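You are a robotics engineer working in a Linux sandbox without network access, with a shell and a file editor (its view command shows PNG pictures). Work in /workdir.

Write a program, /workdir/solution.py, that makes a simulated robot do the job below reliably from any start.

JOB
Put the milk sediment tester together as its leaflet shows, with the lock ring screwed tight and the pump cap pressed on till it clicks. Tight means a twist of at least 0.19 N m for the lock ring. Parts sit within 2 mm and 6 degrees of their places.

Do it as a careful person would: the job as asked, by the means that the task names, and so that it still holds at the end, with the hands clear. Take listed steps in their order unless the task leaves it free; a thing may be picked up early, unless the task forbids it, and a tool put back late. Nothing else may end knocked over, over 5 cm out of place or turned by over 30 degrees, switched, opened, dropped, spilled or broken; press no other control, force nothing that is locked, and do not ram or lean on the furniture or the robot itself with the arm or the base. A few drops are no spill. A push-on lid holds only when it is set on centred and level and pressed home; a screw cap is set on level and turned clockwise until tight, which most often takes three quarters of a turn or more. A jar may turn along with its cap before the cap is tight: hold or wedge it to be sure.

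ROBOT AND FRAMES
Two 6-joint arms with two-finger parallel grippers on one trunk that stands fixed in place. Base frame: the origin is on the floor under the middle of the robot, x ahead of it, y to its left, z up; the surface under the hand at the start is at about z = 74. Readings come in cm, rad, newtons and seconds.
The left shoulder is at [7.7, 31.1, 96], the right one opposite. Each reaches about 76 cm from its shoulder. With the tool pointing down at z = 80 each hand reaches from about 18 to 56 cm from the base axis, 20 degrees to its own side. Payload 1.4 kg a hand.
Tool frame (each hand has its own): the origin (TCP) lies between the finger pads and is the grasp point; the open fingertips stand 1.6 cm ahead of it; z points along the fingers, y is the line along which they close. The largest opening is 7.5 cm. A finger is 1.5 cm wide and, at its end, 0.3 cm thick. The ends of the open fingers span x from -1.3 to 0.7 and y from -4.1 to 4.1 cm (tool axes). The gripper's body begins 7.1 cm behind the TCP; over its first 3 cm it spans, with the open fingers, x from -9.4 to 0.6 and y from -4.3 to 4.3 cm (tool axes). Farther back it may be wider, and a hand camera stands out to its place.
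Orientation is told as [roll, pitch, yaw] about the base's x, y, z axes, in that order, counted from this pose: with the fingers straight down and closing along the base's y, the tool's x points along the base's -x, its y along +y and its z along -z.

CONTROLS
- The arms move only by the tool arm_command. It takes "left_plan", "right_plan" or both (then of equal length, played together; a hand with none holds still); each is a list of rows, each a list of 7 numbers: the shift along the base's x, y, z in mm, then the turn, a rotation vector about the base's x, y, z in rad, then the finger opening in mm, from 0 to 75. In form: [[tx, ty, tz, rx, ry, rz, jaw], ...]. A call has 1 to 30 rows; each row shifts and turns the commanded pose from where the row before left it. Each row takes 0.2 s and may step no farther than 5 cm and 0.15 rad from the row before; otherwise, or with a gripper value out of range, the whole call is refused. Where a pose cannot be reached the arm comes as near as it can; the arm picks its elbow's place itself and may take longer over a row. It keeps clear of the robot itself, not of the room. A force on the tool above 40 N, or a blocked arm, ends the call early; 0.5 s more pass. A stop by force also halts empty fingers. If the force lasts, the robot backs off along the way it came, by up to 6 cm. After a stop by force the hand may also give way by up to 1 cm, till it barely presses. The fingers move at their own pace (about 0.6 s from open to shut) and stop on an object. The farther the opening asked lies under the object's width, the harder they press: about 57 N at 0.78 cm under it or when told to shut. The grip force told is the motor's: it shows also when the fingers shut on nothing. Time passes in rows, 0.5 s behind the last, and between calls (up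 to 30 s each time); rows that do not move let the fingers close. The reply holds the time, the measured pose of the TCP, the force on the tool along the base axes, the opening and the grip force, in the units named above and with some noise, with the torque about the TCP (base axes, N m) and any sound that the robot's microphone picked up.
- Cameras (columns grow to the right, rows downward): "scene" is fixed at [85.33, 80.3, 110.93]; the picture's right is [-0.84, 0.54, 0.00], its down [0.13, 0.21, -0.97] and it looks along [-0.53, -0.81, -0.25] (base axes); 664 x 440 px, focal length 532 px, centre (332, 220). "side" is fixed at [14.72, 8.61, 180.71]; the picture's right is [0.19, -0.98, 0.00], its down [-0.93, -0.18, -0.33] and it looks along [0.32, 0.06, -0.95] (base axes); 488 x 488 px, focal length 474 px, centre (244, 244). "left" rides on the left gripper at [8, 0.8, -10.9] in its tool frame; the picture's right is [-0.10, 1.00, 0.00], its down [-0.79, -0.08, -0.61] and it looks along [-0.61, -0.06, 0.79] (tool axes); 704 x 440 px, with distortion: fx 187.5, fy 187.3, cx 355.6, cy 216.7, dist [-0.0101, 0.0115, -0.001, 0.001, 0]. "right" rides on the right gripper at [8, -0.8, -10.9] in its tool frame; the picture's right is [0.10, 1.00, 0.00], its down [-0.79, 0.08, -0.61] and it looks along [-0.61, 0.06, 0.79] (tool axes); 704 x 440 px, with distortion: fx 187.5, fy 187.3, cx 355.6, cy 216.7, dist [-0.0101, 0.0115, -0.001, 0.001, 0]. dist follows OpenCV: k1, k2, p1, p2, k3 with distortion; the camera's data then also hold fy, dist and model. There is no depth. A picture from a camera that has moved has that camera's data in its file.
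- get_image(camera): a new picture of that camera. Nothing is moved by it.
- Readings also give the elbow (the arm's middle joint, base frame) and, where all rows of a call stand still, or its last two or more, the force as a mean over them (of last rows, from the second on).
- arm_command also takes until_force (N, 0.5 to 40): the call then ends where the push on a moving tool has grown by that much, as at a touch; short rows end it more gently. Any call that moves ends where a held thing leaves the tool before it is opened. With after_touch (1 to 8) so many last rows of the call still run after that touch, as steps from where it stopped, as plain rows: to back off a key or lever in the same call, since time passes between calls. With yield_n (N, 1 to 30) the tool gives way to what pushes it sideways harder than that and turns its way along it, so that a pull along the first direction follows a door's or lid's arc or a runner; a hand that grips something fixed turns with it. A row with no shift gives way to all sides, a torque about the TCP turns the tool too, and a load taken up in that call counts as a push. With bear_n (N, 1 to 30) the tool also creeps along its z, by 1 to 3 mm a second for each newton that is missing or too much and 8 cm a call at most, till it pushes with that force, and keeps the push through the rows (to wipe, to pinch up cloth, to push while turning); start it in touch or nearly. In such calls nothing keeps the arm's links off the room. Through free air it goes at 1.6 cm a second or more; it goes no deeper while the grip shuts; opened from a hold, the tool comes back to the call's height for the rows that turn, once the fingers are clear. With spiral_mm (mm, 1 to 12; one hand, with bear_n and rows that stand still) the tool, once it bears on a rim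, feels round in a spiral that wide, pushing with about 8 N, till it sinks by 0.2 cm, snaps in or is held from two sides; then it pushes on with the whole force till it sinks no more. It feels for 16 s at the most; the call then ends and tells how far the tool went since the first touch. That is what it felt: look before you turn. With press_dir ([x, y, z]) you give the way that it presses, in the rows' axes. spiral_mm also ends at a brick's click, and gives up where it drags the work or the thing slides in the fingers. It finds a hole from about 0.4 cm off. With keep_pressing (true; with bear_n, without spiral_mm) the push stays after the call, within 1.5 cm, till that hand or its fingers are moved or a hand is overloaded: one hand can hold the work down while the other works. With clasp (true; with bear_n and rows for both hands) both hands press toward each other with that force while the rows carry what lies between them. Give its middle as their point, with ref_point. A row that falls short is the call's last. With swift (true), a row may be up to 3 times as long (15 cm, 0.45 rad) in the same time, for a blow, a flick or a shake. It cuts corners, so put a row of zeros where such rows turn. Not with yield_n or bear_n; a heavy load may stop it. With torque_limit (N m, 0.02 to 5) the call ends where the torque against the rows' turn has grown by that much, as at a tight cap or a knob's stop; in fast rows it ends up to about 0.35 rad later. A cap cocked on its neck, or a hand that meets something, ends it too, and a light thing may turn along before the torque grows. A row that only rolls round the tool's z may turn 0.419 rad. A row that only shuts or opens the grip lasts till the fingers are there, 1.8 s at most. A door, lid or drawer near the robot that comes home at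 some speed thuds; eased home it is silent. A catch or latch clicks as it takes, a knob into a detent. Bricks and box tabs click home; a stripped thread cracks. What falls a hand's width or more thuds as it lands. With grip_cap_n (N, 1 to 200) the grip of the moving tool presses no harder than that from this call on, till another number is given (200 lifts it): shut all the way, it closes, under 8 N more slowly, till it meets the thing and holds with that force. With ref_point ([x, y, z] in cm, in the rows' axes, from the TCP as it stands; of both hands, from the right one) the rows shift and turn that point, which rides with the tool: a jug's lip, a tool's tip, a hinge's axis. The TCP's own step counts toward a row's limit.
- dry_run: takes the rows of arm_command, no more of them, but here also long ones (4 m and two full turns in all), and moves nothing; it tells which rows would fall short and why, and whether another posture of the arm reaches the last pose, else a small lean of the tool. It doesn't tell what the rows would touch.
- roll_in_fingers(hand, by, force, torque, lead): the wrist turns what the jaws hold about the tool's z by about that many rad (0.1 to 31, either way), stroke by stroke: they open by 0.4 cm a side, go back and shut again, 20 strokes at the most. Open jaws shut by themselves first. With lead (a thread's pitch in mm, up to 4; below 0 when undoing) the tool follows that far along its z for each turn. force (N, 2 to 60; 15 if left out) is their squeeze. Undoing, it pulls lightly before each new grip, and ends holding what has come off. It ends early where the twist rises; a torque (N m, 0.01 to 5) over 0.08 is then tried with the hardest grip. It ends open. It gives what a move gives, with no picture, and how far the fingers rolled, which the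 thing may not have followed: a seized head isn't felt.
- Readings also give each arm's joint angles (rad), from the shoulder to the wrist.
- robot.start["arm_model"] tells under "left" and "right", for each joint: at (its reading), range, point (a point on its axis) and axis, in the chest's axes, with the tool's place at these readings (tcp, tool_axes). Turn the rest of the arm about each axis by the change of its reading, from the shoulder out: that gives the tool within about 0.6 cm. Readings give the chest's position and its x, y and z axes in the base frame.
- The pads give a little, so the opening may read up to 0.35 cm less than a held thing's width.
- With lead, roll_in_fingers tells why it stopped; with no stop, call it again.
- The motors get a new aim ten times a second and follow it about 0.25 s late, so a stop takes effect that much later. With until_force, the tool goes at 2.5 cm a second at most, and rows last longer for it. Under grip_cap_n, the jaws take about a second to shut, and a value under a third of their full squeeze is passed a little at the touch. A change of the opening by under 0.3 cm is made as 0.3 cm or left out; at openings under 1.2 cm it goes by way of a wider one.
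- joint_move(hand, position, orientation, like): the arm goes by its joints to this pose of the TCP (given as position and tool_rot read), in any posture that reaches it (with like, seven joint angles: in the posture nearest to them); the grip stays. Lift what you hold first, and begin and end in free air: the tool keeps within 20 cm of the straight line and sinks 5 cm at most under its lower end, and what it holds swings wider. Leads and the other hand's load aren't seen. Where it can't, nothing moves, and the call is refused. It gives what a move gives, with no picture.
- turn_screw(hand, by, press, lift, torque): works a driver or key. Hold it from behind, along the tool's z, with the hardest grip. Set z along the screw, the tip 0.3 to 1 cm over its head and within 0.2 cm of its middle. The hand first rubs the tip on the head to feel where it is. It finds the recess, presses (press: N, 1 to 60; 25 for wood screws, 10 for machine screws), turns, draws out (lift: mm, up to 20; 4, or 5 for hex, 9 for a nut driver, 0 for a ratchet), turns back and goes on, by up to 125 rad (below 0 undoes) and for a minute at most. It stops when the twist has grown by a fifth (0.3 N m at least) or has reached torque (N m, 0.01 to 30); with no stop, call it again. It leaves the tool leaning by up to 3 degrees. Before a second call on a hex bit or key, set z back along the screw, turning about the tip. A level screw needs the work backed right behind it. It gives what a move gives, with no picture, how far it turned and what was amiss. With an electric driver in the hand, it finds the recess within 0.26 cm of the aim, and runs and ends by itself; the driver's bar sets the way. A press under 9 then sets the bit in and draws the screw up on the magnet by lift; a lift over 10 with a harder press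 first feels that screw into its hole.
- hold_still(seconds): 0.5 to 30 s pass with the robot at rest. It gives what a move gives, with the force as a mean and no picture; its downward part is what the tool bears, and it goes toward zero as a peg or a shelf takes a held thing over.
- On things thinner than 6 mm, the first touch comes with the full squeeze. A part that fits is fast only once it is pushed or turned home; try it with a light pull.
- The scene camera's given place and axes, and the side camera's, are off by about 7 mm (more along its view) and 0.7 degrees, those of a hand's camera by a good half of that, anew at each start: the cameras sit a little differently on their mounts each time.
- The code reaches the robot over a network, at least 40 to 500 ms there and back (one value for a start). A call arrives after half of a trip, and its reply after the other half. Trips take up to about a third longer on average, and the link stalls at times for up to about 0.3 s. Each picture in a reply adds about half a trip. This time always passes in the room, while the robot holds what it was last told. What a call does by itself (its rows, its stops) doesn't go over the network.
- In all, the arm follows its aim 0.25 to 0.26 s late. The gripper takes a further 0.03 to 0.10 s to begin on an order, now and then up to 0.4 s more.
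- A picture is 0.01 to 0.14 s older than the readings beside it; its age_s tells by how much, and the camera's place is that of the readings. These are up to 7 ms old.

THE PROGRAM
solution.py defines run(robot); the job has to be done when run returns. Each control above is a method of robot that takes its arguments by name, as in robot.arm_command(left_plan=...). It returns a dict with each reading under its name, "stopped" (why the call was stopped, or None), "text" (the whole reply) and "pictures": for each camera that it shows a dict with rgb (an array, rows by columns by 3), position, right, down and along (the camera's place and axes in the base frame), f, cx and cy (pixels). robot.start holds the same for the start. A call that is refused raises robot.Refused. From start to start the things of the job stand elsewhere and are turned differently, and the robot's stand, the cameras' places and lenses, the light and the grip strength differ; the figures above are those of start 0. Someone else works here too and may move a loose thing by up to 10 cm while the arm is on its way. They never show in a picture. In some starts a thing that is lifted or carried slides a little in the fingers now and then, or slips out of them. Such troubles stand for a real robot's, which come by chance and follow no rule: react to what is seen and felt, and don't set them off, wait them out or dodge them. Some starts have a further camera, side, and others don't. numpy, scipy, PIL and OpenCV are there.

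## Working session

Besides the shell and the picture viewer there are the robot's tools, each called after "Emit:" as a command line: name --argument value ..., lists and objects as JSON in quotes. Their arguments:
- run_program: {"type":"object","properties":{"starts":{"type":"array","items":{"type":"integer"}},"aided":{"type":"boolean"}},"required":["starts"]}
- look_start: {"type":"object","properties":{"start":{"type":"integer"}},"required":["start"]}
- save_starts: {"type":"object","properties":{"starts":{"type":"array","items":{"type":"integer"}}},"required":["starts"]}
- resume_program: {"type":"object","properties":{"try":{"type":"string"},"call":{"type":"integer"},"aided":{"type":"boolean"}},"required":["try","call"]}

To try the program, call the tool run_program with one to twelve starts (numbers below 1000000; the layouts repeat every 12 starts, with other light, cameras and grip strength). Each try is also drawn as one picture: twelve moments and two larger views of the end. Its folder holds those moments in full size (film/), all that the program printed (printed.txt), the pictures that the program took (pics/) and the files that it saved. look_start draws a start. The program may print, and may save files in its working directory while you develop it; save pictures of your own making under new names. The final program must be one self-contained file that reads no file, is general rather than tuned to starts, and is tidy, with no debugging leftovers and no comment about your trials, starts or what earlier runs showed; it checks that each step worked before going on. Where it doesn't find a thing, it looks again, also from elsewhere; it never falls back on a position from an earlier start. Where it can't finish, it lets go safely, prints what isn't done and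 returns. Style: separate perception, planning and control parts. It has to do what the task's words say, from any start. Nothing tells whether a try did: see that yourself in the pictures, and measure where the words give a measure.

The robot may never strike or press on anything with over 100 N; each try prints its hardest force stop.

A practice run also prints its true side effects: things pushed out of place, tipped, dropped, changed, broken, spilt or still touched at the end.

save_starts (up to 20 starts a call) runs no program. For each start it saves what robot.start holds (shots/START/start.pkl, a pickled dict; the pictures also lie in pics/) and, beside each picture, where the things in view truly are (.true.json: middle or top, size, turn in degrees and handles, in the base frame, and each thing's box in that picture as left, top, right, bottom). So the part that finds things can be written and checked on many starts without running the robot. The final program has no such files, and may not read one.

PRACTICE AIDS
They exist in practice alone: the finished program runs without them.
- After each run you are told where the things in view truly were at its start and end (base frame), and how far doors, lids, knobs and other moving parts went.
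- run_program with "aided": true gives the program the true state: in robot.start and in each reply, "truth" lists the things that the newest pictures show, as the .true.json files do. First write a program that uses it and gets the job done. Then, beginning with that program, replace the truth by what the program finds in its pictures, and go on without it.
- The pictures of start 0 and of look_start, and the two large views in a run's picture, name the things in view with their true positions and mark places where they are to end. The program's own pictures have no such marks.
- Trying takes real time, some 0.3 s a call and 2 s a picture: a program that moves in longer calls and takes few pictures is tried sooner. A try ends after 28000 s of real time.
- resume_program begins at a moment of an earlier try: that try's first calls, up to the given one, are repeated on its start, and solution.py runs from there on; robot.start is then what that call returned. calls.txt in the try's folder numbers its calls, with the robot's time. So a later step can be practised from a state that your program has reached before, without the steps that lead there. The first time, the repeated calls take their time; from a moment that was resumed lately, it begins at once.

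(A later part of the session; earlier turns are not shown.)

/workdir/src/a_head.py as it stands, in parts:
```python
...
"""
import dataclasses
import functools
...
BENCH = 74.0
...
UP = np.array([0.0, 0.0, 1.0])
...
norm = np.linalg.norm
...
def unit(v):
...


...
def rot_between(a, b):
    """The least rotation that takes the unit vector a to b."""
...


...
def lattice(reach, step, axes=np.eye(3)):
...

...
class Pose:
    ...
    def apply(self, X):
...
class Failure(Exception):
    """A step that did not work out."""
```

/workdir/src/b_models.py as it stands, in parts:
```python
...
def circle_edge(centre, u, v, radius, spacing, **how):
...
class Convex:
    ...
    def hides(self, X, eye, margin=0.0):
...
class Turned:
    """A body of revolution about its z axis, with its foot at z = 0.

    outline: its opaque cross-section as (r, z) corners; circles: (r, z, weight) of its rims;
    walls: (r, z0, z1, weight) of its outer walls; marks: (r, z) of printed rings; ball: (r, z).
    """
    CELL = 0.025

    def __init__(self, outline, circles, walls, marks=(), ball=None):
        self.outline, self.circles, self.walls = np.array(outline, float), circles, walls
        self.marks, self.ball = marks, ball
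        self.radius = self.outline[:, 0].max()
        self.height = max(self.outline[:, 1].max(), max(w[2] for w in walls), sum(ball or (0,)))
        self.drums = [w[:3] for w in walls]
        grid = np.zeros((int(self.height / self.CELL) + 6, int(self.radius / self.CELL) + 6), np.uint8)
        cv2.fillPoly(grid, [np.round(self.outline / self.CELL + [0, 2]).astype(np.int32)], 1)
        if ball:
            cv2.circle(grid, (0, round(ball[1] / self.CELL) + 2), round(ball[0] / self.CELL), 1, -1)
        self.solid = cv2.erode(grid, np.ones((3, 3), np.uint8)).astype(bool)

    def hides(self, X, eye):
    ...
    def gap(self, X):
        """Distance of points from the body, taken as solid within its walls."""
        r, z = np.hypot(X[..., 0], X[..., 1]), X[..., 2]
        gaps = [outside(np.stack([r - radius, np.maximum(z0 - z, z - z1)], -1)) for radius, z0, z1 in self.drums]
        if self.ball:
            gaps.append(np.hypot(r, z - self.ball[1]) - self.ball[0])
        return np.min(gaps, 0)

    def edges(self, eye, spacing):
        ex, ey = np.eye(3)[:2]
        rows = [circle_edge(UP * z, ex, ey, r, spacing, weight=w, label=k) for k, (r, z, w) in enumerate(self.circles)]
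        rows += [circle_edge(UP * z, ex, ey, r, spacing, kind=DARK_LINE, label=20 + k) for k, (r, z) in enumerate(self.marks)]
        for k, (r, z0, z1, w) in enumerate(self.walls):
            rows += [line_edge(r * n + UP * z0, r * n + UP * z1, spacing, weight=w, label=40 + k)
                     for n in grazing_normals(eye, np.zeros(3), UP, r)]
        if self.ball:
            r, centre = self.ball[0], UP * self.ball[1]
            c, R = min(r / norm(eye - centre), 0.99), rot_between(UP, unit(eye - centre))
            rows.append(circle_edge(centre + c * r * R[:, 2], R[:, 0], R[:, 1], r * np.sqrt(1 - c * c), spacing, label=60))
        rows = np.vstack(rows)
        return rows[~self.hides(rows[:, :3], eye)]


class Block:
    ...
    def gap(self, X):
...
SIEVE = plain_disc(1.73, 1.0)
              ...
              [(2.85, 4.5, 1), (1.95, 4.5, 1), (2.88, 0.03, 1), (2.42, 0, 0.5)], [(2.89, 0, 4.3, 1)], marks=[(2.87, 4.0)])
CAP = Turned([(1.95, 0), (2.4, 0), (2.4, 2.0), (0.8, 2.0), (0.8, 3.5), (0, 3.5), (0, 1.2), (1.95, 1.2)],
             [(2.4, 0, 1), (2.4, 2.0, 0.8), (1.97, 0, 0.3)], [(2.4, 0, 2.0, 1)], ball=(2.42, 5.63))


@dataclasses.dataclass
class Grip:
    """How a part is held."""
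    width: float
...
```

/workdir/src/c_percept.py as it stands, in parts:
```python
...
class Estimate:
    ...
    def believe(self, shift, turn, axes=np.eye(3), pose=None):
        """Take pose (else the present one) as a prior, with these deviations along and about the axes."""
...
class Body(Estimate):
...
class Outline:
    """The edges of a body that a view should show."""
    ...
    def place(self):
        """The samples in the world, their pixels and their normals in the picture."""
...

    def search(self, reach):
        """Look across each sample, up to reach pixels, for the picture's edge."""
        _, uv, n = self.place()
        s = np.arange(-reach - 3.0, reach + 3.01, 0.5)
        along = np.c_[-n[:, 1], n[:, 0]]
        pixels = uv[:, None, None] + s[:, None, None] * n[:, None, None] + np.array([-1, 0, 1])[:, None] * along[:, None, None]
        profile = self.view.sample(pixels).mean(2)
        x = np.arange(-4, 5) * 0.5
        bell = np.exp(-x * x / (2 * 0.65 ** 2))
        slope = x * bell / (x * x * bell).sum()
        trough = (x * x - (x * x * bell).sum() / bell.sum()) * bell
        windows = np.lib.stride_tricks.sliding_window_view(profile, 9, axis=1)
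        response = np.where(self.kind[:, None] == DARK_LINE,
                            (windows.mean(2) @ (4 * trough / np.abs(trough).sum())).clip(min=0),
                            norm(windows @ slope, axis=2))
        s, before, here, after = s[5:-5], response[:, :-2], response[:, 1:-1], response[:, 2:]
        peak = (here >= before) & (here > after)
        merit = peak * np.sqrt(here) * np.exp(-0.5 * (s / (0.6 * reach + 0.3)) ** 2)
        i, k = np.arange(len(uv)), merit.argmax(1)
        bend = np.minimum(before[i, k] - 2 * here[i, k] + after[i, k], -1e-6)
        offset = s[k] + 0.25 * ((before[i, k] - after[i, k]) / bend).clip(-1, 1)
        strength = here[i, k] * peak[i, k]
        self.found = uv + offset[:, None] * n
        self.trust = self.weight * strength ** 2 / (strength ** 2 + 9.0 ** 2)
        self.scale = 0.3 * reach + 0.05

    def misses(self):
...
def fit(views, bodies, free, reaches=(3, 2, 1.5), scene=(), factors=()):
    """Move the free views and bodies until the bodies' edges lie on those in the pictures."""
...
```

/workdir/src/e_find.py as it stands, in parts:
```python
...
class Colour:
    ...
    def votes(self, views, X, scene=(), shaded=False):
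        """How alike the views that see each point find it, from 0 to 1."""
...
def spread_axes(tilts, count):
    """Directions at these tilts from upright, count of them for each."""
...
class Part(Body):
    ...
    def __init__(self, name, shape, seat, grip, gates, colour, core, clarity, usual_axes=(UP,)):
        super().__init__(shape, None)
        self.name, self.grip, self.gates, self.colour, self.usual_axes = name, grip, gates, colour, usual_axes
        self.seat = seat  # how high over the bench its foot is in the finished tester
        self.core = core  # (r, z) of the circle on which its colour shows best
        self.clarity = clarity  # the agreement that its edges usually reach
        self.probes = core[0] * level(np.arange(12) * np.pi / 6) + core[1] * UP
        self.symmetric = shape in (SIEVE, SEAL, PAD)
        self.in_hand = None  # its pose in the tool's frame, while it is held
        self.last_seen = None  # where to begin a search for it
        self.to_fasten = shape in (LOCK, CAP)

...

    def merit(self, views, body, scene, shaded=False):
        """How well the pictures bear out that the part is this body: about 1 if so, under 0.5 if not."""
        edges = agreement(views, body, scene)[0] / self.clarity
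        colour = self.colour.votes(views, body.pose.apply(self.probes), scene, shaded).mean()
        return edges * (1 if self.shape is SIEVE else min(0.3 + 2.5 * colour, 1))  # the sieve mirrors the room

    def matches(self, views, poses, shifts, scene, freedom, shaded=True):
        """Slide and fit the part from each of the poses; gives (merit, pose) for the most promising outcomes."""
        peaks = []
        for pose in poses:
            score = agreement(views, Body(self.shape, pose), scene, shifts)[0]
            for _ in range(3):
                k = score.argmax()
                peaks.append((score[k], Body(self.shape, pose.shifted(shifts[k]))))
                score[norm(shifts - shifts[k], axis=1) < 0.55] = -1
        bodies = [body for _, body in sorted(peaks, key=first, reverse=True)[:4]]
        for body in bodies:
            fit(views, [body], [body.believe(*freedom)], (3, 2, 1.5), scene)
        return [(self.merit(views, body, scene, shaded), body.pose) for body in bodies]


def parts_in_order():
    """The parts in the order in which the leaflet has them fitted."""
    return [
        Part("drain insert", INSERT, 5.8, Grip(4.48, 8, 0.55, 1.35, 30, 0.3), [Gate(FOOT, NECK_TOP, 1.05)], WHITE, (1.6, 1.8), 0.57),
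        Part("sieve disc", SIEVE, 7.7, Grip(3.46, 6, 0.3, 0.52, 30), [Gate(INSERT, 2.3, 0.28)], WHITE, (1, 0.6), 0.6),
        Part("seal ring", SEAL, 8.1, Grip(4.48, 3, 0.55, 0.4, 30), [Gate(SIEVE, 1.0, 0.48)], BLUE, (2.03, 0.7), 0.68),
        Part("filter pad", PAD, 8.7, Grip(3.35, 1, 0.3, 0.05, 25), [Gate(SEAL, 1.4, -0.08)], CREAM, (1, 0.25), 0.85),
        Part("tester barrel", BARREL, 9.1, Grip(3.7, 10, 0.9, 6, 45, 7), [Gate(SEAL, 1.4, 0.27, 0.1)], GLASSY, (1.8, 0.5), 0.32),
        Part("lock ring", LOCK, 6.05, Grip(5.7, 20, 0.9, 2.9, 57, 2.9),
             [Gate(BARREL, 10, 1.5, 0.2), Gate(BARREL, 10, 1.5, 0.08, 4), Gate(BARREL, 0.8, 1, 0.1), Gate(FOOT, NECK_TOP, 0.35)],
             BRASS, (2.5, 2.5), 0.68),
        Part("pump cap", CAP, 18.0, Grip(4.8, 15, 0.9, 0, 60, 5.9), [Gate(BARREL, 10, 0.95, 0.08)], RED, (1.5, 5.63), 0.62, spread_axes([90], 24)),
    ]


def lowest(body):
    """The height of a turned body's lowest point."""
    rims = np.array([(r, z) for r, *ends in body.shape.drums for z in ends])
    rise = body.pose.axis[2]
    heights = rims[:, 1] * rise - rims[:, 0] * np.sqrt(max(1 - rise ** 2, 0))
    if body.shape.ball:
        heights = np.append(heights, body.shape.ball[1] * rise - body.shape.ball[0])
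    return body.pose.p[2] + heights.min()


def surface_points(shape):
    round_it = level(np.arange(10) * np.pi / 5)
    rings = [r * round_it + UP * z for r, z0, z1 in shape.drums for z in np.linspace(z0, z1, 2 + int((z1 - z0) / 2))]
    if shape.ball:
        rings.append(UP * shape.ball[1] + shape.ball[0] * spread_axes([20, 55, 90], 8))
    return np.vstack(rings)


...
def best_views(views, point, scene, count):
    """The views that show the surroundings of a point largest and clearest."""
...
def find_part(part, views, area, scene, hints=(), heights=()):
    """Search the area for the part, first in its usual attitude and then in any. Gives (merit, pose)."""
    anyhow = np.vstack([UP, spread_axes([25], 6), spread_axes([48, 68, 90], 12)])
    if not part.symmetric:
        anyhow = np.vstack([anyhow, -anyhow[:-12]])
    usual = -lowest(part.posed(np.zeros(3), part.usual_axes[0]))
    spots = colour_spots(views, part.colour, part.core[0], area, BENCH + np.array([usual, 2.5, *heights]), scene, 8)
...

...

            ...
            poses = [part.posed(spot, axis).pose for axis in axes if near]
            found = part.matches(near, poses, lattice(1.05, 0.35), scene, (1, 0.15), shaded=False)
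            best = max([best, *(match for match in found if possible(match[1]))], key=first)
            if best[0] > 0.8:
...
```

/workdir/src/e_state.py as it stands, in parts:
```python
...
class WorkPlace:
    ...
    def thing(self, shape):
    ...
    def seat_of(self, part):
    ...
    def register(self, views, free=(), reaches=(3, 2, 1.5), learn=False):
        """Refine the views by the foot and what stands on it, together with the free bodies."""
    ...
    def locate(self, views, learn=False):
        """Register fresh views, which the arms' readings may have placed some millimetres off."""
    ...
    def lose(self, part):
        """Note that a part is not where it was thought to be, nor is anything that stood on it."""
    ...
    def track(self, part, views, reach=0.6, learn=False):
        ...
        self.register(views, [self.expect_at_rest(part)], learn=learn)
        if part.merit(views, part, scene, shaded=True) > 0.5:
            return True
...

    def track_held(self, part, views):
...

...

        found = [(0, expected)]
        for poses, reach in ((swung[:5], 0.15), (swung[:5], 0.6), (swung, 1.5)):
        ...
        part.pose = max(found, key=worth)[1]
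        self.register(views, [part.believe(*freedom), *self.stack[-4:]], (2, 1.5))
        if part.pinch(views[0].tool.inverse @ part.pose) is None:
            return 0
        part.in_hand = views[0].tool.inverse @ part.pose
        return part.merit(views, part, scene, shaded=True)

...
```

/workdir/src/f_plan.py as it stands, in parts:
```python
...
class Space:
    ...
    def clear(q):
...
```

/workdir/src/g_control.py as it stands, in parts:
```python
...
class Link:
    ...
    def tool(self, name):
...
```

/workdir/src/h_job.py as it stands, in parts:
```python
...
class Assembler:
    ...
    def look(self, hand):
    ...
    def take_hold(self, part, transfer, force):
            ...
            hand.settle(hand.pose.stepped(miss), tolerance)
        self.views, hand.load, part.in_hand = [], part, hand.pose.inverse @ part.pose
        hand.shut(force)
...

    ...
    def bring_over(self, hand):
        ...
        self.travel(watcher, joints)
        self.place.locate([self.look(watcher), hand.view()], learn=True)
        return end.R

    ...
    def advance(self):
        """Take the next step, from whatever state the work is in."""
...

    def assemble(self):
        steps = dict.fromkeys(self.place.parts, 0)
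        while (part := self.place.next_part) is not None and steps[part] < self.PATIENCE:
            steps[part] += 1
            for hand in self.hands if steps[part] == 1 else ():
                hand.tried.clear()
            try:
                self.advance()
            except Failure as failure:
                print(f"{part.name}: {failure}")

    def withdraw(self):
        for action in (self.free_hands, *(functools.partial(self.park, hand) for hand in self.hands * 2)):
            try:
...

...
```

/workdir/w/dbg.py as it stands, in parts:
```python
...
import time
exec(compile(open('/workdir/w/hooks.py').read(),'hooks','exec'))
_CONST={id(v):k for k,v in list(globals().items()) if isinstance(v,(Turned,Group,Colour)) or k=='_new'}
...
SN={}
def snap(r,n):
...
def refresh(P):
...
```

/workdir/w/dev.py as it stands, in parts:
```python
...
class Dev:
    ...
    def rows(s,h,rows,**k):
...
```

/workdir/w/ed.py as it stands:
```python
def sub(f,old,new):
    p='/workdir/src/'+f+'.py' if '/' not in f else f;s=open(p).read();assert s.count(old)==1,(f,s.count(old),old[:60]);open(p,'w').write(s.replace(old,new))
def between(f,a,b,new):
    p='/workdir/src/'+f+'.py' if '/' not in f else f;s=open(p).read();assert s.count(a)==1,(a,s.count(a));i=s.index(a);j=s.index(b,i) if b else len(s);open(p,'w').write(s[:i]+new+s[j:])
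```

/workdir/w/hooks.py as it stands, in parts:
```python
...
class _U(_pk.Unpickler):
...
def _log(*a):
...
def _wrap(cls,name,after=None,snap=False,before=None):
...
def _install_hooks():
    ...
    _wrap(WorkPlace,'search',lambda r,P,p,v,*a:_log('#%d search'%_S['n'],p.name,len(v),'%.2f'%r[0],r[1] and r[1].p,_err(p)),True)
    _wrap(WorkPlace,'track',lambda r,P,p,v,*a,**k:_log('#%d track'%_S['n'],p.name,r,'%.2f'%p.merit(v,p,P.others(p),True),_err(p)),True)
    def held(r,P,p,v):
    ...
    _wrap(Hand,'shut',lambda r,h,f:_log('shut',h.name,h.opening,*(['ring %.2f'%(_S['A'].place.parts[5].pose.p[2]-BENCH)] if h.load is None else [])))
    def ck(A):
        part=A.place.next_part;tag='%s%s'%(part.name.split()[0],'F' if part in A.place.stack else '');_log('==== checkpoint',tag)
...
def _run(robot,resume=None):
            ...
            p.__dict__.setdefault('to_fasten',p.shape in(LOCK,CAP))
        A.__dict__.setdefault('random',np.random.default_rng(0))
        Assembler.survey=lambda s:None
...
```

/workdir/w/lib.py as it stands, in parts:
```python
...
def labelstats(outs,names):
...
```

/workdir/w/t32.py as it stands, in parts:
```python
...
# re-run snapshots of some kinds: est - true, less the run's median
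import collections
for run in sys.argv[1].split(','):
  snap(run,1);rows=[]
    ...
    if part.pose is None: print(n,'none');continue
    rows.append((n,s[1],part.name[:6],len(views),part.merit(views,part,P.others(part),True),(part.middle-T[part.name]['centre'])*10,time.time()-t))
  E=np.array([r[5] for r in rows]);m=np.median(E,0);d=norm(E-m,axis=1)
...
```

View /workdir/w/a.png

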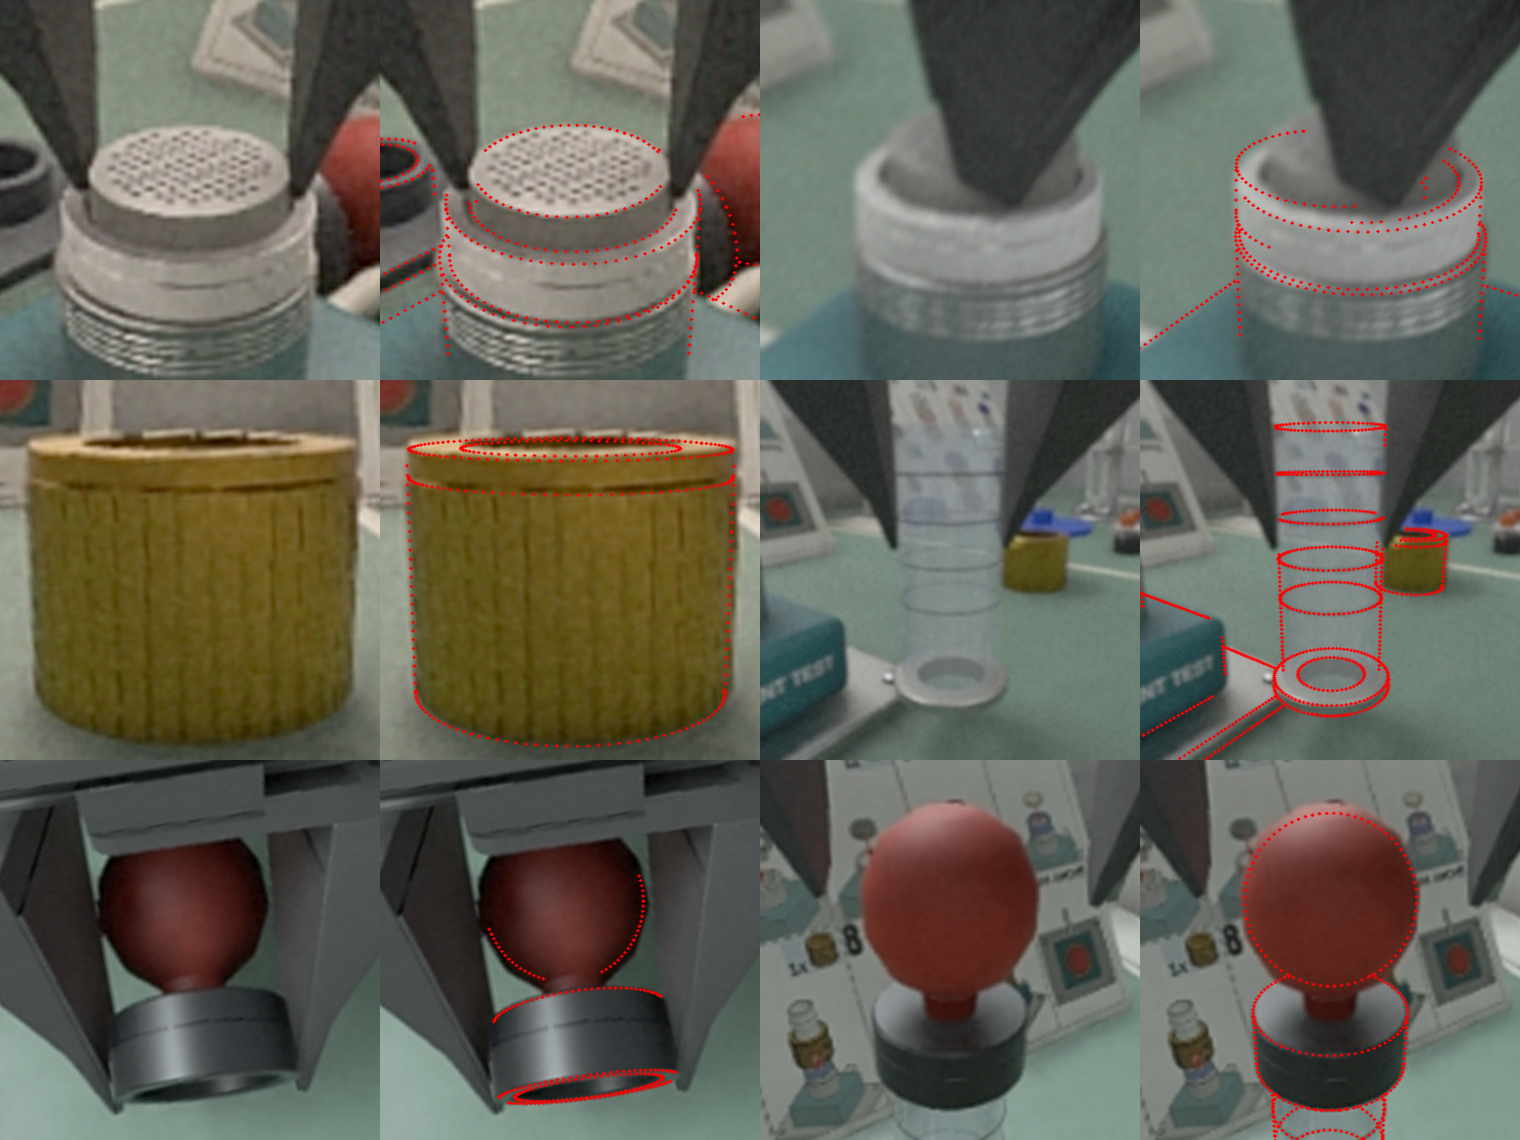

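```bash
cd /workdir/w; export OMP_NUM_THREADS=1 OPENBLAS_NUM_THREADS=1; grep -n "ball" ../src/*.py | cut -c1-170; python3 - <<'E'
from ed import *
sub('b_models','marks: (r, z) of printed rings; ball: (r, z).','marks: (r, z) of printed rings; ball: (r, z, half height).')
sub('b_models','sum(ball or (0,)))','sum(ball[1:]) if ball else 0)')
sub('b_models','cv2.circle(grid, (0, round(ball[1] / self.CELL) + 2), round(ball[0] / self.CELL), 1, -1)','''r, z, half = (round(size / self.CELL) for size in ball)
            cv2.ellipse(grid, (0, z + 2), (r, half), 0, 0, 360, 1, -1)''')
sub('b_models','gaps.append(np.hypot(r, z - self.ball[1]) - self.ball[0])','gaps.append(np.hypot(r, (np.abs(z - self.ball[1]) - self.ball[2] + self.ball[0]).clip(min=0)) - self.ball[0])')
between('b_models','            r, centre = self.ball[0]','        rows = np.vstack(rows)\n        return rows[~self.hides(rows[:, :3], eye)]','''            sizes, centre = np.array(self.ball)[[0, 0, 2]], UP * self.ball[1]
            toward = (eye - centre) / sizes
            c, R = min(1 / norm(toward), 0.99), sizes[:, None] * rot_between(UP, unit(toward))
            rows.append(circle_edge(centre + c * R[:, 2], R[:, 0], R[:, 1], np.sqrt(1 - c * c), spacing / sizes[0], label=60))
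''')
sub('b_models','ball=(2.42, 5.63))','marks=[(2.4, 1.2)], ball=(2.42, 5.35, 2.65))')
sub('e_find','body.shape.ball[1] * rise - body.shape.ball[0])','body.shape.ball[1] * rise - np.interp(rise ** 2, (0, 1), body.shape.ball[::2]))')
sub('e_find','shape.ball[0] * spread_axes([20, 55, 90], 8)','np.array(shape.ball)[[0, 0, 2]] * spread_axes([20, 55, 90], 8)')
sub('e_find','(1.5, 5.63)','(1.5, 5.35)')
sub('c_percept','''    def search(self, reach):''','''    def cede(self, rival):
        """Give up the samples that fall on the edges of another outline."""
        if len(self.points) and len(rival.points):
            (_, uv, n), (_, rival_uv, rival_n) = self.place(), rival.place()
            across = n @ rival_uv.T - (n * uv).sum(1)[:, None]
            self.weight = self.weight * ~((cdist(uv, rival_uv) < 2.5) & (np.abs(across) < 1.1) & (np.abs(n @ rival_n.T) > 0.95)).any(1)

    def search(self, reach):''')
between('e_find','    def merit(','    def matches','''    def merits(self, views, bodies, scene, shaded=False):
        """How well the pictures bear out that the part is each of the bodies: about 1 if so, under 0.5 if not.

        Edges that the things around account for are no evidence.
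        """
        near = [thing for thing in scene if min(thing.gap(body.pose.p) for body in bodies) < self.shape.height + 5]
        rivals = [[Outline(view, thing, scene) for thing in near] for view in views]
        merits = []
        for body in bodies:
            score, count = 0.0, 5.0
            for view, others in zip(views, rivals):
                outline = Outline(view, body, scene, 3.0)
                count += 0.25 * outline.weight.sum()
                for other in others:
                    outline.cede(other)
                support, weight = outline.support()
                score, count = score + support[0], count + 0.75 * weight
            colour = self.colour.votes(views, body.pose.apply(self.probes), scene, shaded).mean()
            merits.append(score / count / self.clarity * (1 if self.shape is SIEVE else min(0.3 + 2.5 * colour, 1)))  # the sieve mirrors the room
        return merits

    def merit(self, views, scene):
        return self.merits(views, [self], scene, shaded=True)[0]

''')
sub('e_find','return [(self.merit(views, body, scene, shaded), body.pose) for body in bodies]','return list(zip(self.merits(views, bodies, scene, shaded), (body.pose for body in bodies))) if bodies else []')
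s=open('/workdir/src/e_state.py').read().replace('part.merit(views, part, scene, shaded=True)','part.merit(views, scene)');open('/workdir/src/e_state.py','w').write(s)
for f in ('hooks.py','t32.py'):
    s=open(f).read().replace('p.merit(v,p,P.others(p),True)','p.merit(v,P.others(p))').replace('part.merit(views,part,P.others(part),True)','part.merit(views,P.others(part))');open(f,'w').write(s)
E
cat > t37.py <<'E'
from dbg import *
# fit the cap's dimensions
data=[]
for run in ('031_start0','031_start3','031_start5','031_start4'):
    snap(run,1)
    for n,s in SN[run].items():
        if s[1] not in('track_held','track','inspect','search'): continue
        if b'pump' not in s[2]: continue
        if n>9 and n<len(SN[run])-16: continue
        P,a,k,T=snap(run,n);part,views=a[:2]
        if part.name!='pump cap': continue
        refresh(P);getattr(P,s[1])(*a,**k)
        if part.pose is None or len(views)<2: continue
        data.append((best_views(views,part.middle,P.others(part),5),part.pose,P.others(part),T['pump cap']['centre']))
print(len(data))
def make(x):
    r,h,m,br,bz,bc=x
    return Turned([(1.95, 0), (r, 0), (r, h), (0.8, h), (0.8, 3.5), (0, 3.5), (0, 1.2), (1.95, 1.2)],[(r, 0, 1), (r, h, 0.8), (1.97, 0, 0.3)], [(r, 0, h, 1)], marks=[(r,m)],ball=(br,bz,bc))
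def cost(x,show=False):
    sh=make(x);tot=0;E=[];outs=[]
    for views,pose,sc,t in data:
        b=Body(sh,pose);o=fit(views,[b],[b.believe(.3,.05)],(2.5,1.5,1.5),sc);outs+=o
        tot+=sum((oo.trust*np.exp(-.5*(oo.misses()/.5)**2)).sum() for oo in o)/sum(oo.weight.sum() for oo in o);E.append((b.pose.apply(UP*4)-t)*10)
    if show: print(np.array(E).T);labelstats(outs,{})
    return tot/len(data)
x=np.array([2.4,2.0,1.2,2.42,5.35,2.65]);best=cost(x,True)
for st in (.08,.04,.02):
    for i in range(6):
        for sg in(1,-1):
            while True:
                y=x.copy();y[i]+=sg*st*(.5 if i in(0,3) else 1);c=cost(y)
                if c<=best: break
                x,best=y,c
    print(x,best,flush=True)
cost(x,True)
E
time python3 t37.py
```

```text
../src/b_models.py:67:    walls: (r, z0, z1, weight) of its outer walls; marks: (r, z) of printed rings; ball: (r, z).
../src/b_models.py:71:    def __init__(self, outline, circles, walls, marks=(), ball=None):
../src/b_models.py:73:        self.marks, self.ball = marks, ball
../src/b_models.py:75:        self.height = max(self.outline[:, 1].max(), max(w[2] for w in walls), sum(ball or (0,)))
../src/b_models.py:79:        if ball:
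../src/b_models.py:80:            cv2.circle(grid, (0, round(ball[1] / self.CELL) + 2), round(ball[0] / self.CELL), 1, -1)
../src/b_models.py:102:        if self.ball:
../src/b_models.py:103:            gaps.append(np.hypot(r, z - self.ball[1]) - self.ball[0])
../src/b_models.py:113:        if self.ball:
../src/b_models.py:114:            r, centre = self.ball[0], UP * self.ball[1]
../src/b_models.py:213:             [(2.4, 0, 1), (2.4, 2.0, 0.8), (1.97, 0, 0.3)], [(2.4, 0, 2.0, 1)], ball=(2.42, 5.63))
../src/e_find.py:111:    if body.shape.ball:
../src/e_find.py:112:        heights = np.append(heights, body.shape.ball[1] * rise - body.shape.ball[0])
../src/e_find.py:119:    if shape.ball:
../src/e_find.py:120:        rings.append(UP * shape.ball[1] + shape.ball[0] * spread_axes([20, 55, 90], 8))
../src/f_plan.py:153:        if shape.ball:
../src/f_plan.py:155:            tools.append(Pose(UP * shape.ball[1] - times(R, (-0.3, 0, 0.7)), R))
19
[[ 0.64  0.63  0.7   0.04  0.67  0.2  -0.68  1.44  1.39  1.93  0.84  1.64 -0.69  1.47  0.64  0.98  1.29  0.6  -0.4 ]
 [-0.06 -3.02 -3.58 -3.38 -2.59 -2.05  2.1   1.09  0.66  0.72  1.44  0.4   0.52  0.08 -0.55 -0.65 -0.47 -0.23  0.84]
 [-0.49 -1.03 -0.86 -0.96 -1.26 -0.31 -0.03 -0.6  -1.   -1.12 -2.48 -0.51  0.91 -0.74 -1.76 -1.67 -1.68 -0.75 -0.18]]
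('?', 0) 2457 dr,dz mm [-0.05 -0.01] mad px 0.22 trust 0.87
('?', 1) 1858 dr,dz mm [-0.22 -0.06] mad px 0.53 trust 0.78
('?', 2) 1725 dr,dz mm [0.04 0.05] mad px 0.77 trust 0.78
('?', 20) 1405 dr,dz mm [-0.12  0.05] mad px 0.80 trust 0.39
('?', 40) 539 dr,dz mm [-0.02 -0.  ] mad px 0.38 trust 0.84
('?', 60) 2544 dr,dz mm [0.1  0.06] mad px 0.42 trust 0.85
[2.36 1.92 1.2  2.46 5.43 2.73] 0.5309519038035798
[2.36 1.92 1.16 2.46 5.39 2.73] 0.5359726627637426
[2.37 1.9  1.16 2.45 5.39 2.73] 0.5412493596811844
[[ 0.39  0.71  0.82  0.11  0.77 -0.16 -0.22  1.74  1.71  2.02  1.11  1.57 -0.64  0.85  0.17  0.65  1.21  0.35 -0.71]
 [-0.1  -2.94 -2.83 -2.91 -2.08 -2.05  1.86  0.56  0.63  1.07  1.14  0.25  0.96  0.07 -0.57 -0.6  -0.15 -0.24  0.96]
 [-0.62 -0.89 -0.35 -0.74 -1.12 -0.29 -0.37 -0.97 -1.04 -1.13 -1.6  -0.74  0.71 -0.59 -1.53 -1.46 -1.46 -0.8  -0.17]]
('?', 0) 2449 dr,dz mm [0.02 0.  ] mad px 0.18 trust 0.86
('?', 1) 1846 dr,dz mm [-0.03  0.02] mad px 0.37 trust 0.80
('?', 2) 1743 dr,dz mm [ 0.01 -0.06] mad px 0.71 trust 0.80
('?', 20) 1394 dr,dz mm [-0.03 -0.  ] mad px 0.60 trust 0.39
('?', 40) 530 dr,dz mm [0.02 0.  ] mad px 0.44 trust 0.86
('?', 60) 2581 dr,dz mm [-0.    0.04] mad px 0.31 trust 0.89
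real	1m24.903s
user	1m24.107s
sys	0m0.879s
```

```bash
cd /workdir/w; export OMP_NUM_THREADS=1 OPENBLAS_NUM_THREADS=1; python3 - <<'E'
from ed import *
between('b_models','CAP = Turned(','\n\n@dataclasses','''CAP = Turned([(1.95, 0), (2.37, 0), (2.37, 1.9), (0.8, 1.9), (0.8, 3.5), (0, 3.5), (0, 1.2), (1.95, 1.2)],
             [(2.37, 0, 1), (2.37, 1.9, 0.8), (1.97, 0, 0.3)], [(2.37, 0, 1.9, 1)], ball=(2.45, 5.39, 2.73))
''')
sub('e_find','(1.5, 5.35)','(1.5, 5.39)')
sub('e_find','Grip(4.8, 15, 0.9, 0, 60, 5.9)','Grip(4.8, 15, 0.9, 0, 60, 6.0)')
s=open('t32.py').read()
s+='''  for kind in sorted({r[1] for r in rows}): print('  ',kind,*['%s %.2f/%.2f'%(nm[:4],*np.percentile([r[4] for r in rows if r[1]==kind and r[2]==nm],(10,50))) for nm in dict.fromkeys(r[2] for r in rows if r[1]==kind)])
'''
open('t32.py','w').write(s)
E
python3 t32.py 031_start0,031_start3 track_held,track,inspect,search > o1.txt 2>&1 & python3 t32.py 031_start4,031_start5 track_held,track,inspect,search > o2.txt 2>&1; wait; cat o1.txt o2.txt | grep -v "^   \(2[6-9]\|3[0-3]\) "
```

```text
031_start0 118 median [-0.59 -1.77 -0.11] dev pct50/90 [1.09 3.14] time 0.7
   34 search sieve  2 1.14 [-1.  -1.5  3.1]
   36 track sieve  1 1.08 [-0.3 -2.9  0.3]
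   38 track sieve  1 0.95 [-0.8 -2.5  0.4]
   39 track_held sieve  1 1.27 [-0.8 -3.1  1.7]
   46 track_held sieve  1 1.25 [-0.5 -2.6  2.5]
   94 track_held lock r 1 1.02 [-0.8  0.6  4.6]
   inspect drai 1.18/1.18 siev 0.92/0.92 seal 0.99/0.99 filt 0.95/0.95 test 0.95/0.95 lock 0.85/0.85 pump 1.03/1.03
   search filt 0.98/0.98 seal 1.03/1.03 lock 1.12/1.12 pump 1.17/1.17 drai 1.04/1.04 test 1.05/1.05 siev 0.88/1.14
   track drai 1.17/1.22 siev 0.98/1.10 seal 1.11/1.12 filt 0.75/0.86 test 1.13/1.17 lock 0.91/0.93 pump 1.11/1.15
   track_held drai 0.77/0.85 siev 0.14/0.77 seal 0.91/0.99 filt 0.46/0.64 test 0.94/1.01 lock 0.84/0.88 pump 0.97/1.15
031_start3 184 median [ 0.72  0.98 -0.18] dev pct50/90 [0.9  1.59] time 0.8
   83 track_held sieve  2 0.90 [ 2.3  1.6 -1.2]
   inspect drai 1.22/1.22 siev 0.97/0.97 seal 0.98/0.98 filt 0.94/0.94 test 0.95/0.95 lock 0.91/0.91 pump 1.04/1.04
   search filt 1.00/1.00 seal 1.03/1.03 lock 1.07/1.07 pump 1.08/1.08 drai 1.03/1.03 test 1.01/1.01 siev 0.98/0.98
   track drai 1.14/1.17 siev 1.10/1.16 seal 1.09/1.14 filt 0.66/0.79 test 1.04/1.09 lock 0.93/0.94 pump 1.12/1.21
   track_held drai 0.95/1.01 siev 0.70/0.89 seal 0.88/1.08 filt 0.47/0.59 test 0.99/1.05 lock 0.89/0.92 pump 0.90/1.10
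031_start4 122 median [ 0.58  0.53 -0.14] dev pct50/90 [0.84 1.51] time 0.8
   48 track_held sieve  2 0.97 [ 4.   4.7 -3.3]
   96 track_held tester 1 0.74 [-2.7 -0.4  0.6]
   101 track lock r 1 1.10 [2.6 0.8 0.5]
   102 track lock r 1 0.84 [4.1 0.6 0.2]
   105 track_held lock r 1 1.01 [1.8 0.8 1.7]
   122 track pump c 1 0.29 [ 0.5 -3.1 -1.3]
   inspect drai 1.21/1.21 siev 0.80/0.80 seal 1.00/1.00 filt 0.92/0.92 test 0.96/0.96 lock 0.86/0.86
   search filt 1.01/1.01 seal 1.09/1.09 lock 0.99/0.99 pump 1.06/1.08 drai 1.02/1.02 test 1.02/1.02 siev 0.98/0.98
   track drai 1.08/1.08 siev 1.18/1.19 seal 1.11/1.13 filt 0.69/0.84 test 0.79/0.93 lock 0.84/0.89 pump 0.35/0.68
   track_held drai 0.73/0.80 siev 0.86/0.91 seal 0.98/1.05 filt 0.44/0.45 test 0.80/0.95 lock 0.82/0.93
031_start5 209 median [ 0.02 -0.29 -0.11] dev pct50/90 [0.93 1.48] time 0.9
   7 search tester 12 0.71 [-5.9  2.2  3.6]
   41 track_held sieve  2 0.87 [-5.7 -2.5  2.6]
   inspect drai 1.17/1.17 siev 0.92/0.92 seal 1.00/1.00 filt 0.91/0.91 test 0.97/0.97 lock 0.94/0.94 pump 1.11/1.11
   search filt 0.99/0.99 seal 1.06/1.06 lock 1.12/1.12 pump 1.12/1.12 drai 0.88/0.88 test 0.71/0.71 siev 1.03/1.03
   track drai 1.13/1.16 siev 1.21/1.22 seal 1.12/1.13 filt 0.82/0.83 test 1.15/1.27 lock 0.99/1.02 pump 1.00/1.07
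   track_held drai 0.93/1.01 siev 0.89/0.99 seal 0.78/0.97 filt 0.47/0.53 test 0.98/1.04 lock 0.90/0.95 pump 0.99/1.03
```

```bash
cd /workdir/w; export OMP_NUM_THREADS=1 OPENBLAS_NUM_THREADS=1; python3 - <<'E'
from ed import *
between('e_state','        found = [(0, expected)]','        self.register(views, [part.believe(*freedom)','''        found = [(0, expected), *part.matches(views, swung[:5], lattice(part.doubt, 0.15, tool.R.T[::2]), scene, freedom)]
        part.pose = max(found, key=worth)[1]
        if part.merit(views[:1], scene) < 0.6:
            part.pose = max(found + part.matches(views, swung, lattice(1.5, 0.15, tool.R.T[::2]), scene, freedom), key=worth)[1]
''')
sub('e_state','''        part.in_hand = views[0].tool.inverse @ part.pose
''','''        part.in_hand, part.doubt = views[0].tool.inverse @ part.pose, 0.15 if len(views) > 1 else 0.6
''')
sub('e_find','''        self.last_seen = None''','''        self.doubt = 0.6  # how far off that may be
        self.last_seen = None''')
sub('h_job','self.views, hand.load, part.in_hand = [], part, hand.pose.inverse @ part.pose','self.views, hand.load = [], part\n        part.in_hand, part.doubt = hand.pose.inverse @ part.pose, 0.6')
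s=open('dbg.py').read();s+="        p.__dict__.setdefault('doubt',0.15)\n";open('dbg.py','w').write(s)
E
ls ../runs/020_start2 ../runs/021_start1; cat t24.py | head -30
```

```text
../runs/020_start2:
calls.txt
film
film.png
pics
printed.txt
r1.pkl
solution.py

../runs/021_start1:
calls.txt
f.pkl
film
film.png
pics
printed.txt
solution.py
from dbg import *
E=[]
for n in list(range(28,59))+list(range(66,70))+list(range(77,90)):
    try: P,(part,views),k,T=snap('022_start5',n)
    except ValueError: continue
    if len(views)<2: continue
    v=views[0];before=v.tool@part.in_hand;P.track_held(part,views);h=v.joints[0]
    B=np.array([level(h),level(h+np.pi/2),UP]);E.append(B@(part.pose.p-before.p)*10)
E=np.array(E);print(E.T.round(1));print(E.std(0))
```

```bash
cd /workdir/w; export OMP_NUM_THREADS=1 OPENBLAS_NUM_THREADS=1; python3 - <<'E'
from ed import *
sub('e_find','''            found = part.matches(near, poses, lattice(1.05, 0.35), scene, (1, 0.15), shaded=False)
''','''            on_bench = lattice(1.5, 0.15, np.eye(3)[:2]) if axes is not anyhow and abs(spot[2] - BENCH - usual) < 0.1 else np.zeros((0, 3))
            found = part.matches(near, poses, np.vstack([lattice(1.05, 0.35), on_bench]), scene, (1, 0.15), shaded=False)
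''')
sub('e_state','''        return merit

    def fault_of''','''        return merit if part.pose.p[2] > self.seat_of(part).p[2] - 0.3 else 0

    def check_stack(self, views):
        """Make sure that the part that was fitted last is still in its place."""
        if self.stack and self.stack[-1].merit(views, self.others(self.stack[-1])) < 0.3:
            name = self.stack[-1].name
            self.lose(self.stack[-1])
            raise Failure(f"the {name} is no longer in its place")

    def fault_of''')
sub('h_job','''        self.place.locate([self.look(watcher), hand.view()], learn=True)
''','''        views = [self.look(watcher), hand.view()]
        self.place.locate(views, learn=True)
        self.place.check_stack(views)
''')
between('h_job','    def assemble(self):','    def withdraw','''    def assemble(self):
        attempts = collections.Counter()
        while (part := self.place.next_part) is not None and attempts[part] < self.PATIENCE:
            attempts[part] += 1
            try:
                self.advance()
            except Failure as failure:
                print(f"{part.name}: {failure}")
            if part is not self.place.next_part:
                for hand in self.hands:
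                    hand.tried.clear()

''')
sub('a_head','import dataclasses','import collections\nimport dataclasses')
sub('/workdir/w/hooks.py',"        A.__dict__.setdefault('random'","        for p in A.place.parts: p.__dict__.setdefault('doubt',.6)\n        for h in A.hands: h.__dict__.setdefault('tried',[])\n        A.__dict__.setdefault('random'")
sub('/workdir/w/hooks.py',"    def ck(A):","    _wrap(WorkPlace,'check_stack',before=lambda P,v:P.stack and _log('top merit %.2f'%P.stack[-1].merit(v,P.others(P.stack[-1]))))\n    def ck(A):")
E
python3 t32.py 031_start5 search; cat t31.py | head -30; cat off.py
```

```text
031_start5 7 median [-0.69  0.32  0.05] dev pct50/90 [0.76 3.18] time 1.7
   7 search tester 12 0.71 [-5.1  1.6  3.5]
   search filt 0.99/0.99 seal 1.04/1.04 lock 1.12/1.12 pump 1.11/1.11 drai 0.87/0.87 test 0.71/0.71 siev 1.03/1.03
from dbg import *
import off
b=pickle.load(open('/workdir/runs/028_start5/ck_pumpF.pkl','rb'));A=loads(b[0]);P=A.place;f0=P.foot.pose
things=[t for t in P.things+[P.leaflet]];rel=[f0.inverse@t.pose for t in things]
for k in (0,1,2,3,6,9):
    for t,r in zip(things,rel): t.pose=off.truefoot(k)@r
    cap=P.parts[6];t=time.time();tr=plan_press(P,cap,A.hands);g=cap.pose@tr.hold;h=tr.hand;q=h.errors.readings_for(g);lv=h.arm.jacobian(q,cap.pose.p)[2]
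    print(k,h.name,'hd %.0f tilt %.0f'%(np.degrees(heading_of(g.R[:,1]))-90,np.degrees(angle_between(g.axis,-UP))),np.degrees(q).round(),lv.round(),'mm/N %.1f'%(0.1*(lv**2/h.arm.STIFFNESS).sum()),'%.1fs'%(time.time()-t))
from lib import *
import time
class FakeRobot:
    class Refused(Exception): pass
    def __init__(s,start): s.start=start
def load(k,run='020',f='r1.pkl'):
    start,V,T=pickle.load(open(f'/workdir/runs/{run}_start{k}/{f}','rb'))
    link=Link(FakeRobot(start));H={n:Hand(link,n) for n in HANDS};H['left'].other,H['right'].other=H['right'],H['left']
    views=[]
    for n in HANDS:
        h=H[n];views.append(HandView(start['pictures'][n],h.errors,h.joints,Gripper(h.opening),[Body(Gripper(7.5),h.other.pose)]))
    for n,h in H.items(): h.follow_motors(h.arm.inverse(Pose((29,33*h.side,99),tool_axes(0,deg(12)))))
    for n,pic,rd in V:
        link.readings=rd;h=H[n];views.append(HandView(pic,h.errors,h.joints,Gripper(h.opening),[Body(Gripper(7.5),h.other.pose)]))
    T.update({t['name']:t for t in start.get('truth',[])})
    return H,views,T,start
SH={'drain insert':INSERT,'sieve disc':SIEVE,'seal ring':SEAL,'filter pad':PAD,'tester barrel':BARREL,'lock ring':LOCK,'pump cap':CAP}
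def truebody(t):
    sh=SH[t['name']];c=np.array(t['centre'],float);tilt=deg(t.get('tilt',0) or 0)
    if t['name']=='pump cap' and tilt>0.5: ax=-level(deg(t['yaw']))
    elif tilt>deg(15): return None
    else: ax=UP
    return Body(sh,Pose(c-ax*sh.height/2,rot_between(UP,ax)))
def calibrated(k,run='020',f='r1.pkl'):
    import os
    fn=f'/workdir/w/cache/{run}_{k}.pkl'
    if os.path.exists(fn): return pickle.load(open(fn,'rb'))
    H,views,T,start=load(k,run,f);views=views[2:]
    M=[Matches(a,b,0.25) for a,b in itertools.combinations(views,2)];M=[m for m in M if len(m)>=12]
    E_=[h.errors for h in H.values()]
    for it in range(8): solve_step([*views,*E_],[*M,*views])
    for v in views: v.features=None
    r=(E_,views,T,M,start);pickle.dump(r,open(fn,'wb'));return r
FOOTS={0:(51.5,-1.6,-45),1:(52,-10,0),2:(52,-5,0),3:(57,-5,0),4:(52,-10,0),5:(52,-10,0),6:(47,-15,0),7:(52,-10,0),8:(57,-5,0),9:(52,0,0),10:(52,0,0),11:(52,-10,0)}
def truefoot(k):
    x,y,a=FOOTS[k%12];return Pose((x,y,74),axis_rot(2,deg(a)))
```

```bash
cd /workdir; ls; ls src w runs | head -150; wc -l src/*; cat w/build.sh
```

```text
__pycache__
pics
runs
shots
solution.py
src
start0
w
runs:
002_start5
003_start5
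004_start5
005_start5
006_start5
007_start5
008_start5
009_start5
010_start5
011_start5
012_start5
013_start5
014_start5
015_start5
016_start5
017_start5
018_start5
019_start3
019_start5
020_start0
020_start1
020_start10
020_start11
020_start2
020_start3
020_start4
020_start5
020_start6
020_start7
020_start8
020_start9
021_start1
021_start6
021_start9
022_start5
023_start5
024_start5
025_start5
026_start3
026_start5
027_start3
028_start5
029_start5
030_start5
031_start0
031_start3
031_start4
031_start5

src:
a_head.py
b_models.py
c_percept.py
d_calib.py
e_find.py
e_state.py
f_plan.py
g_control.py
h_job.py

w:
__pycache__
a.png
b.png
build.sh
cache
dbg.py
dev.py
ed.py
fing.py
fitk.py
geo1.py
geo2.py
hooks.py
kba.py
kin.py
lib.py
mech.py
mont.py
o1.txt
o2.txt
off.py
ortho.py
plot.py
reg.py
right.png
scene.png
sfm.py
side.png
t1.py
t10.py
t11.py
t12.py
t13.py
t14.py
t15.py
t16.py
t17.py
t2.py
t20.py
t21.py
t22.py
t23.py
t24.py
t25.py
t26.py
t27.py
t28.py
t29.py
t3.py
t30.py
t31.py
t32.py
t33.py
t34.py
t35.py
t36.py
t37.py
t4.py
t5.py
t6.py
t7.py
t8.py
t9.py
x1.py
x2.py
x_funnel.py
x_press.py
x_twist.py
   149 src/a_head.py
   355 src/b_models.py
   233 src/c_percept.py
   178 src/d_calib.py
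   243 src/e_find.py
   187 src/e_state.py
   317 src/f_plan.py
   196 src/g_control.py
   381 src/h_job.py
  2239 total
#!/bin/bash
# build.sh final | dev [resume checkpoint] [extra file]
cd /workdir
cat src/*.py > solution.py
if [ "$1" = dev ]; then
  cat w/hooks.py >> solution.py
  [ -n "$3" ] && cat "$3" >> solution.py
  if [ -n "$2" ]; then echo "def run(robot): _run(robot,'$2')" >> solution.py; else echo "def run(robot): _run(robot)" >> solution.py; fi
fi
python3 -m py_compile solution.py
```

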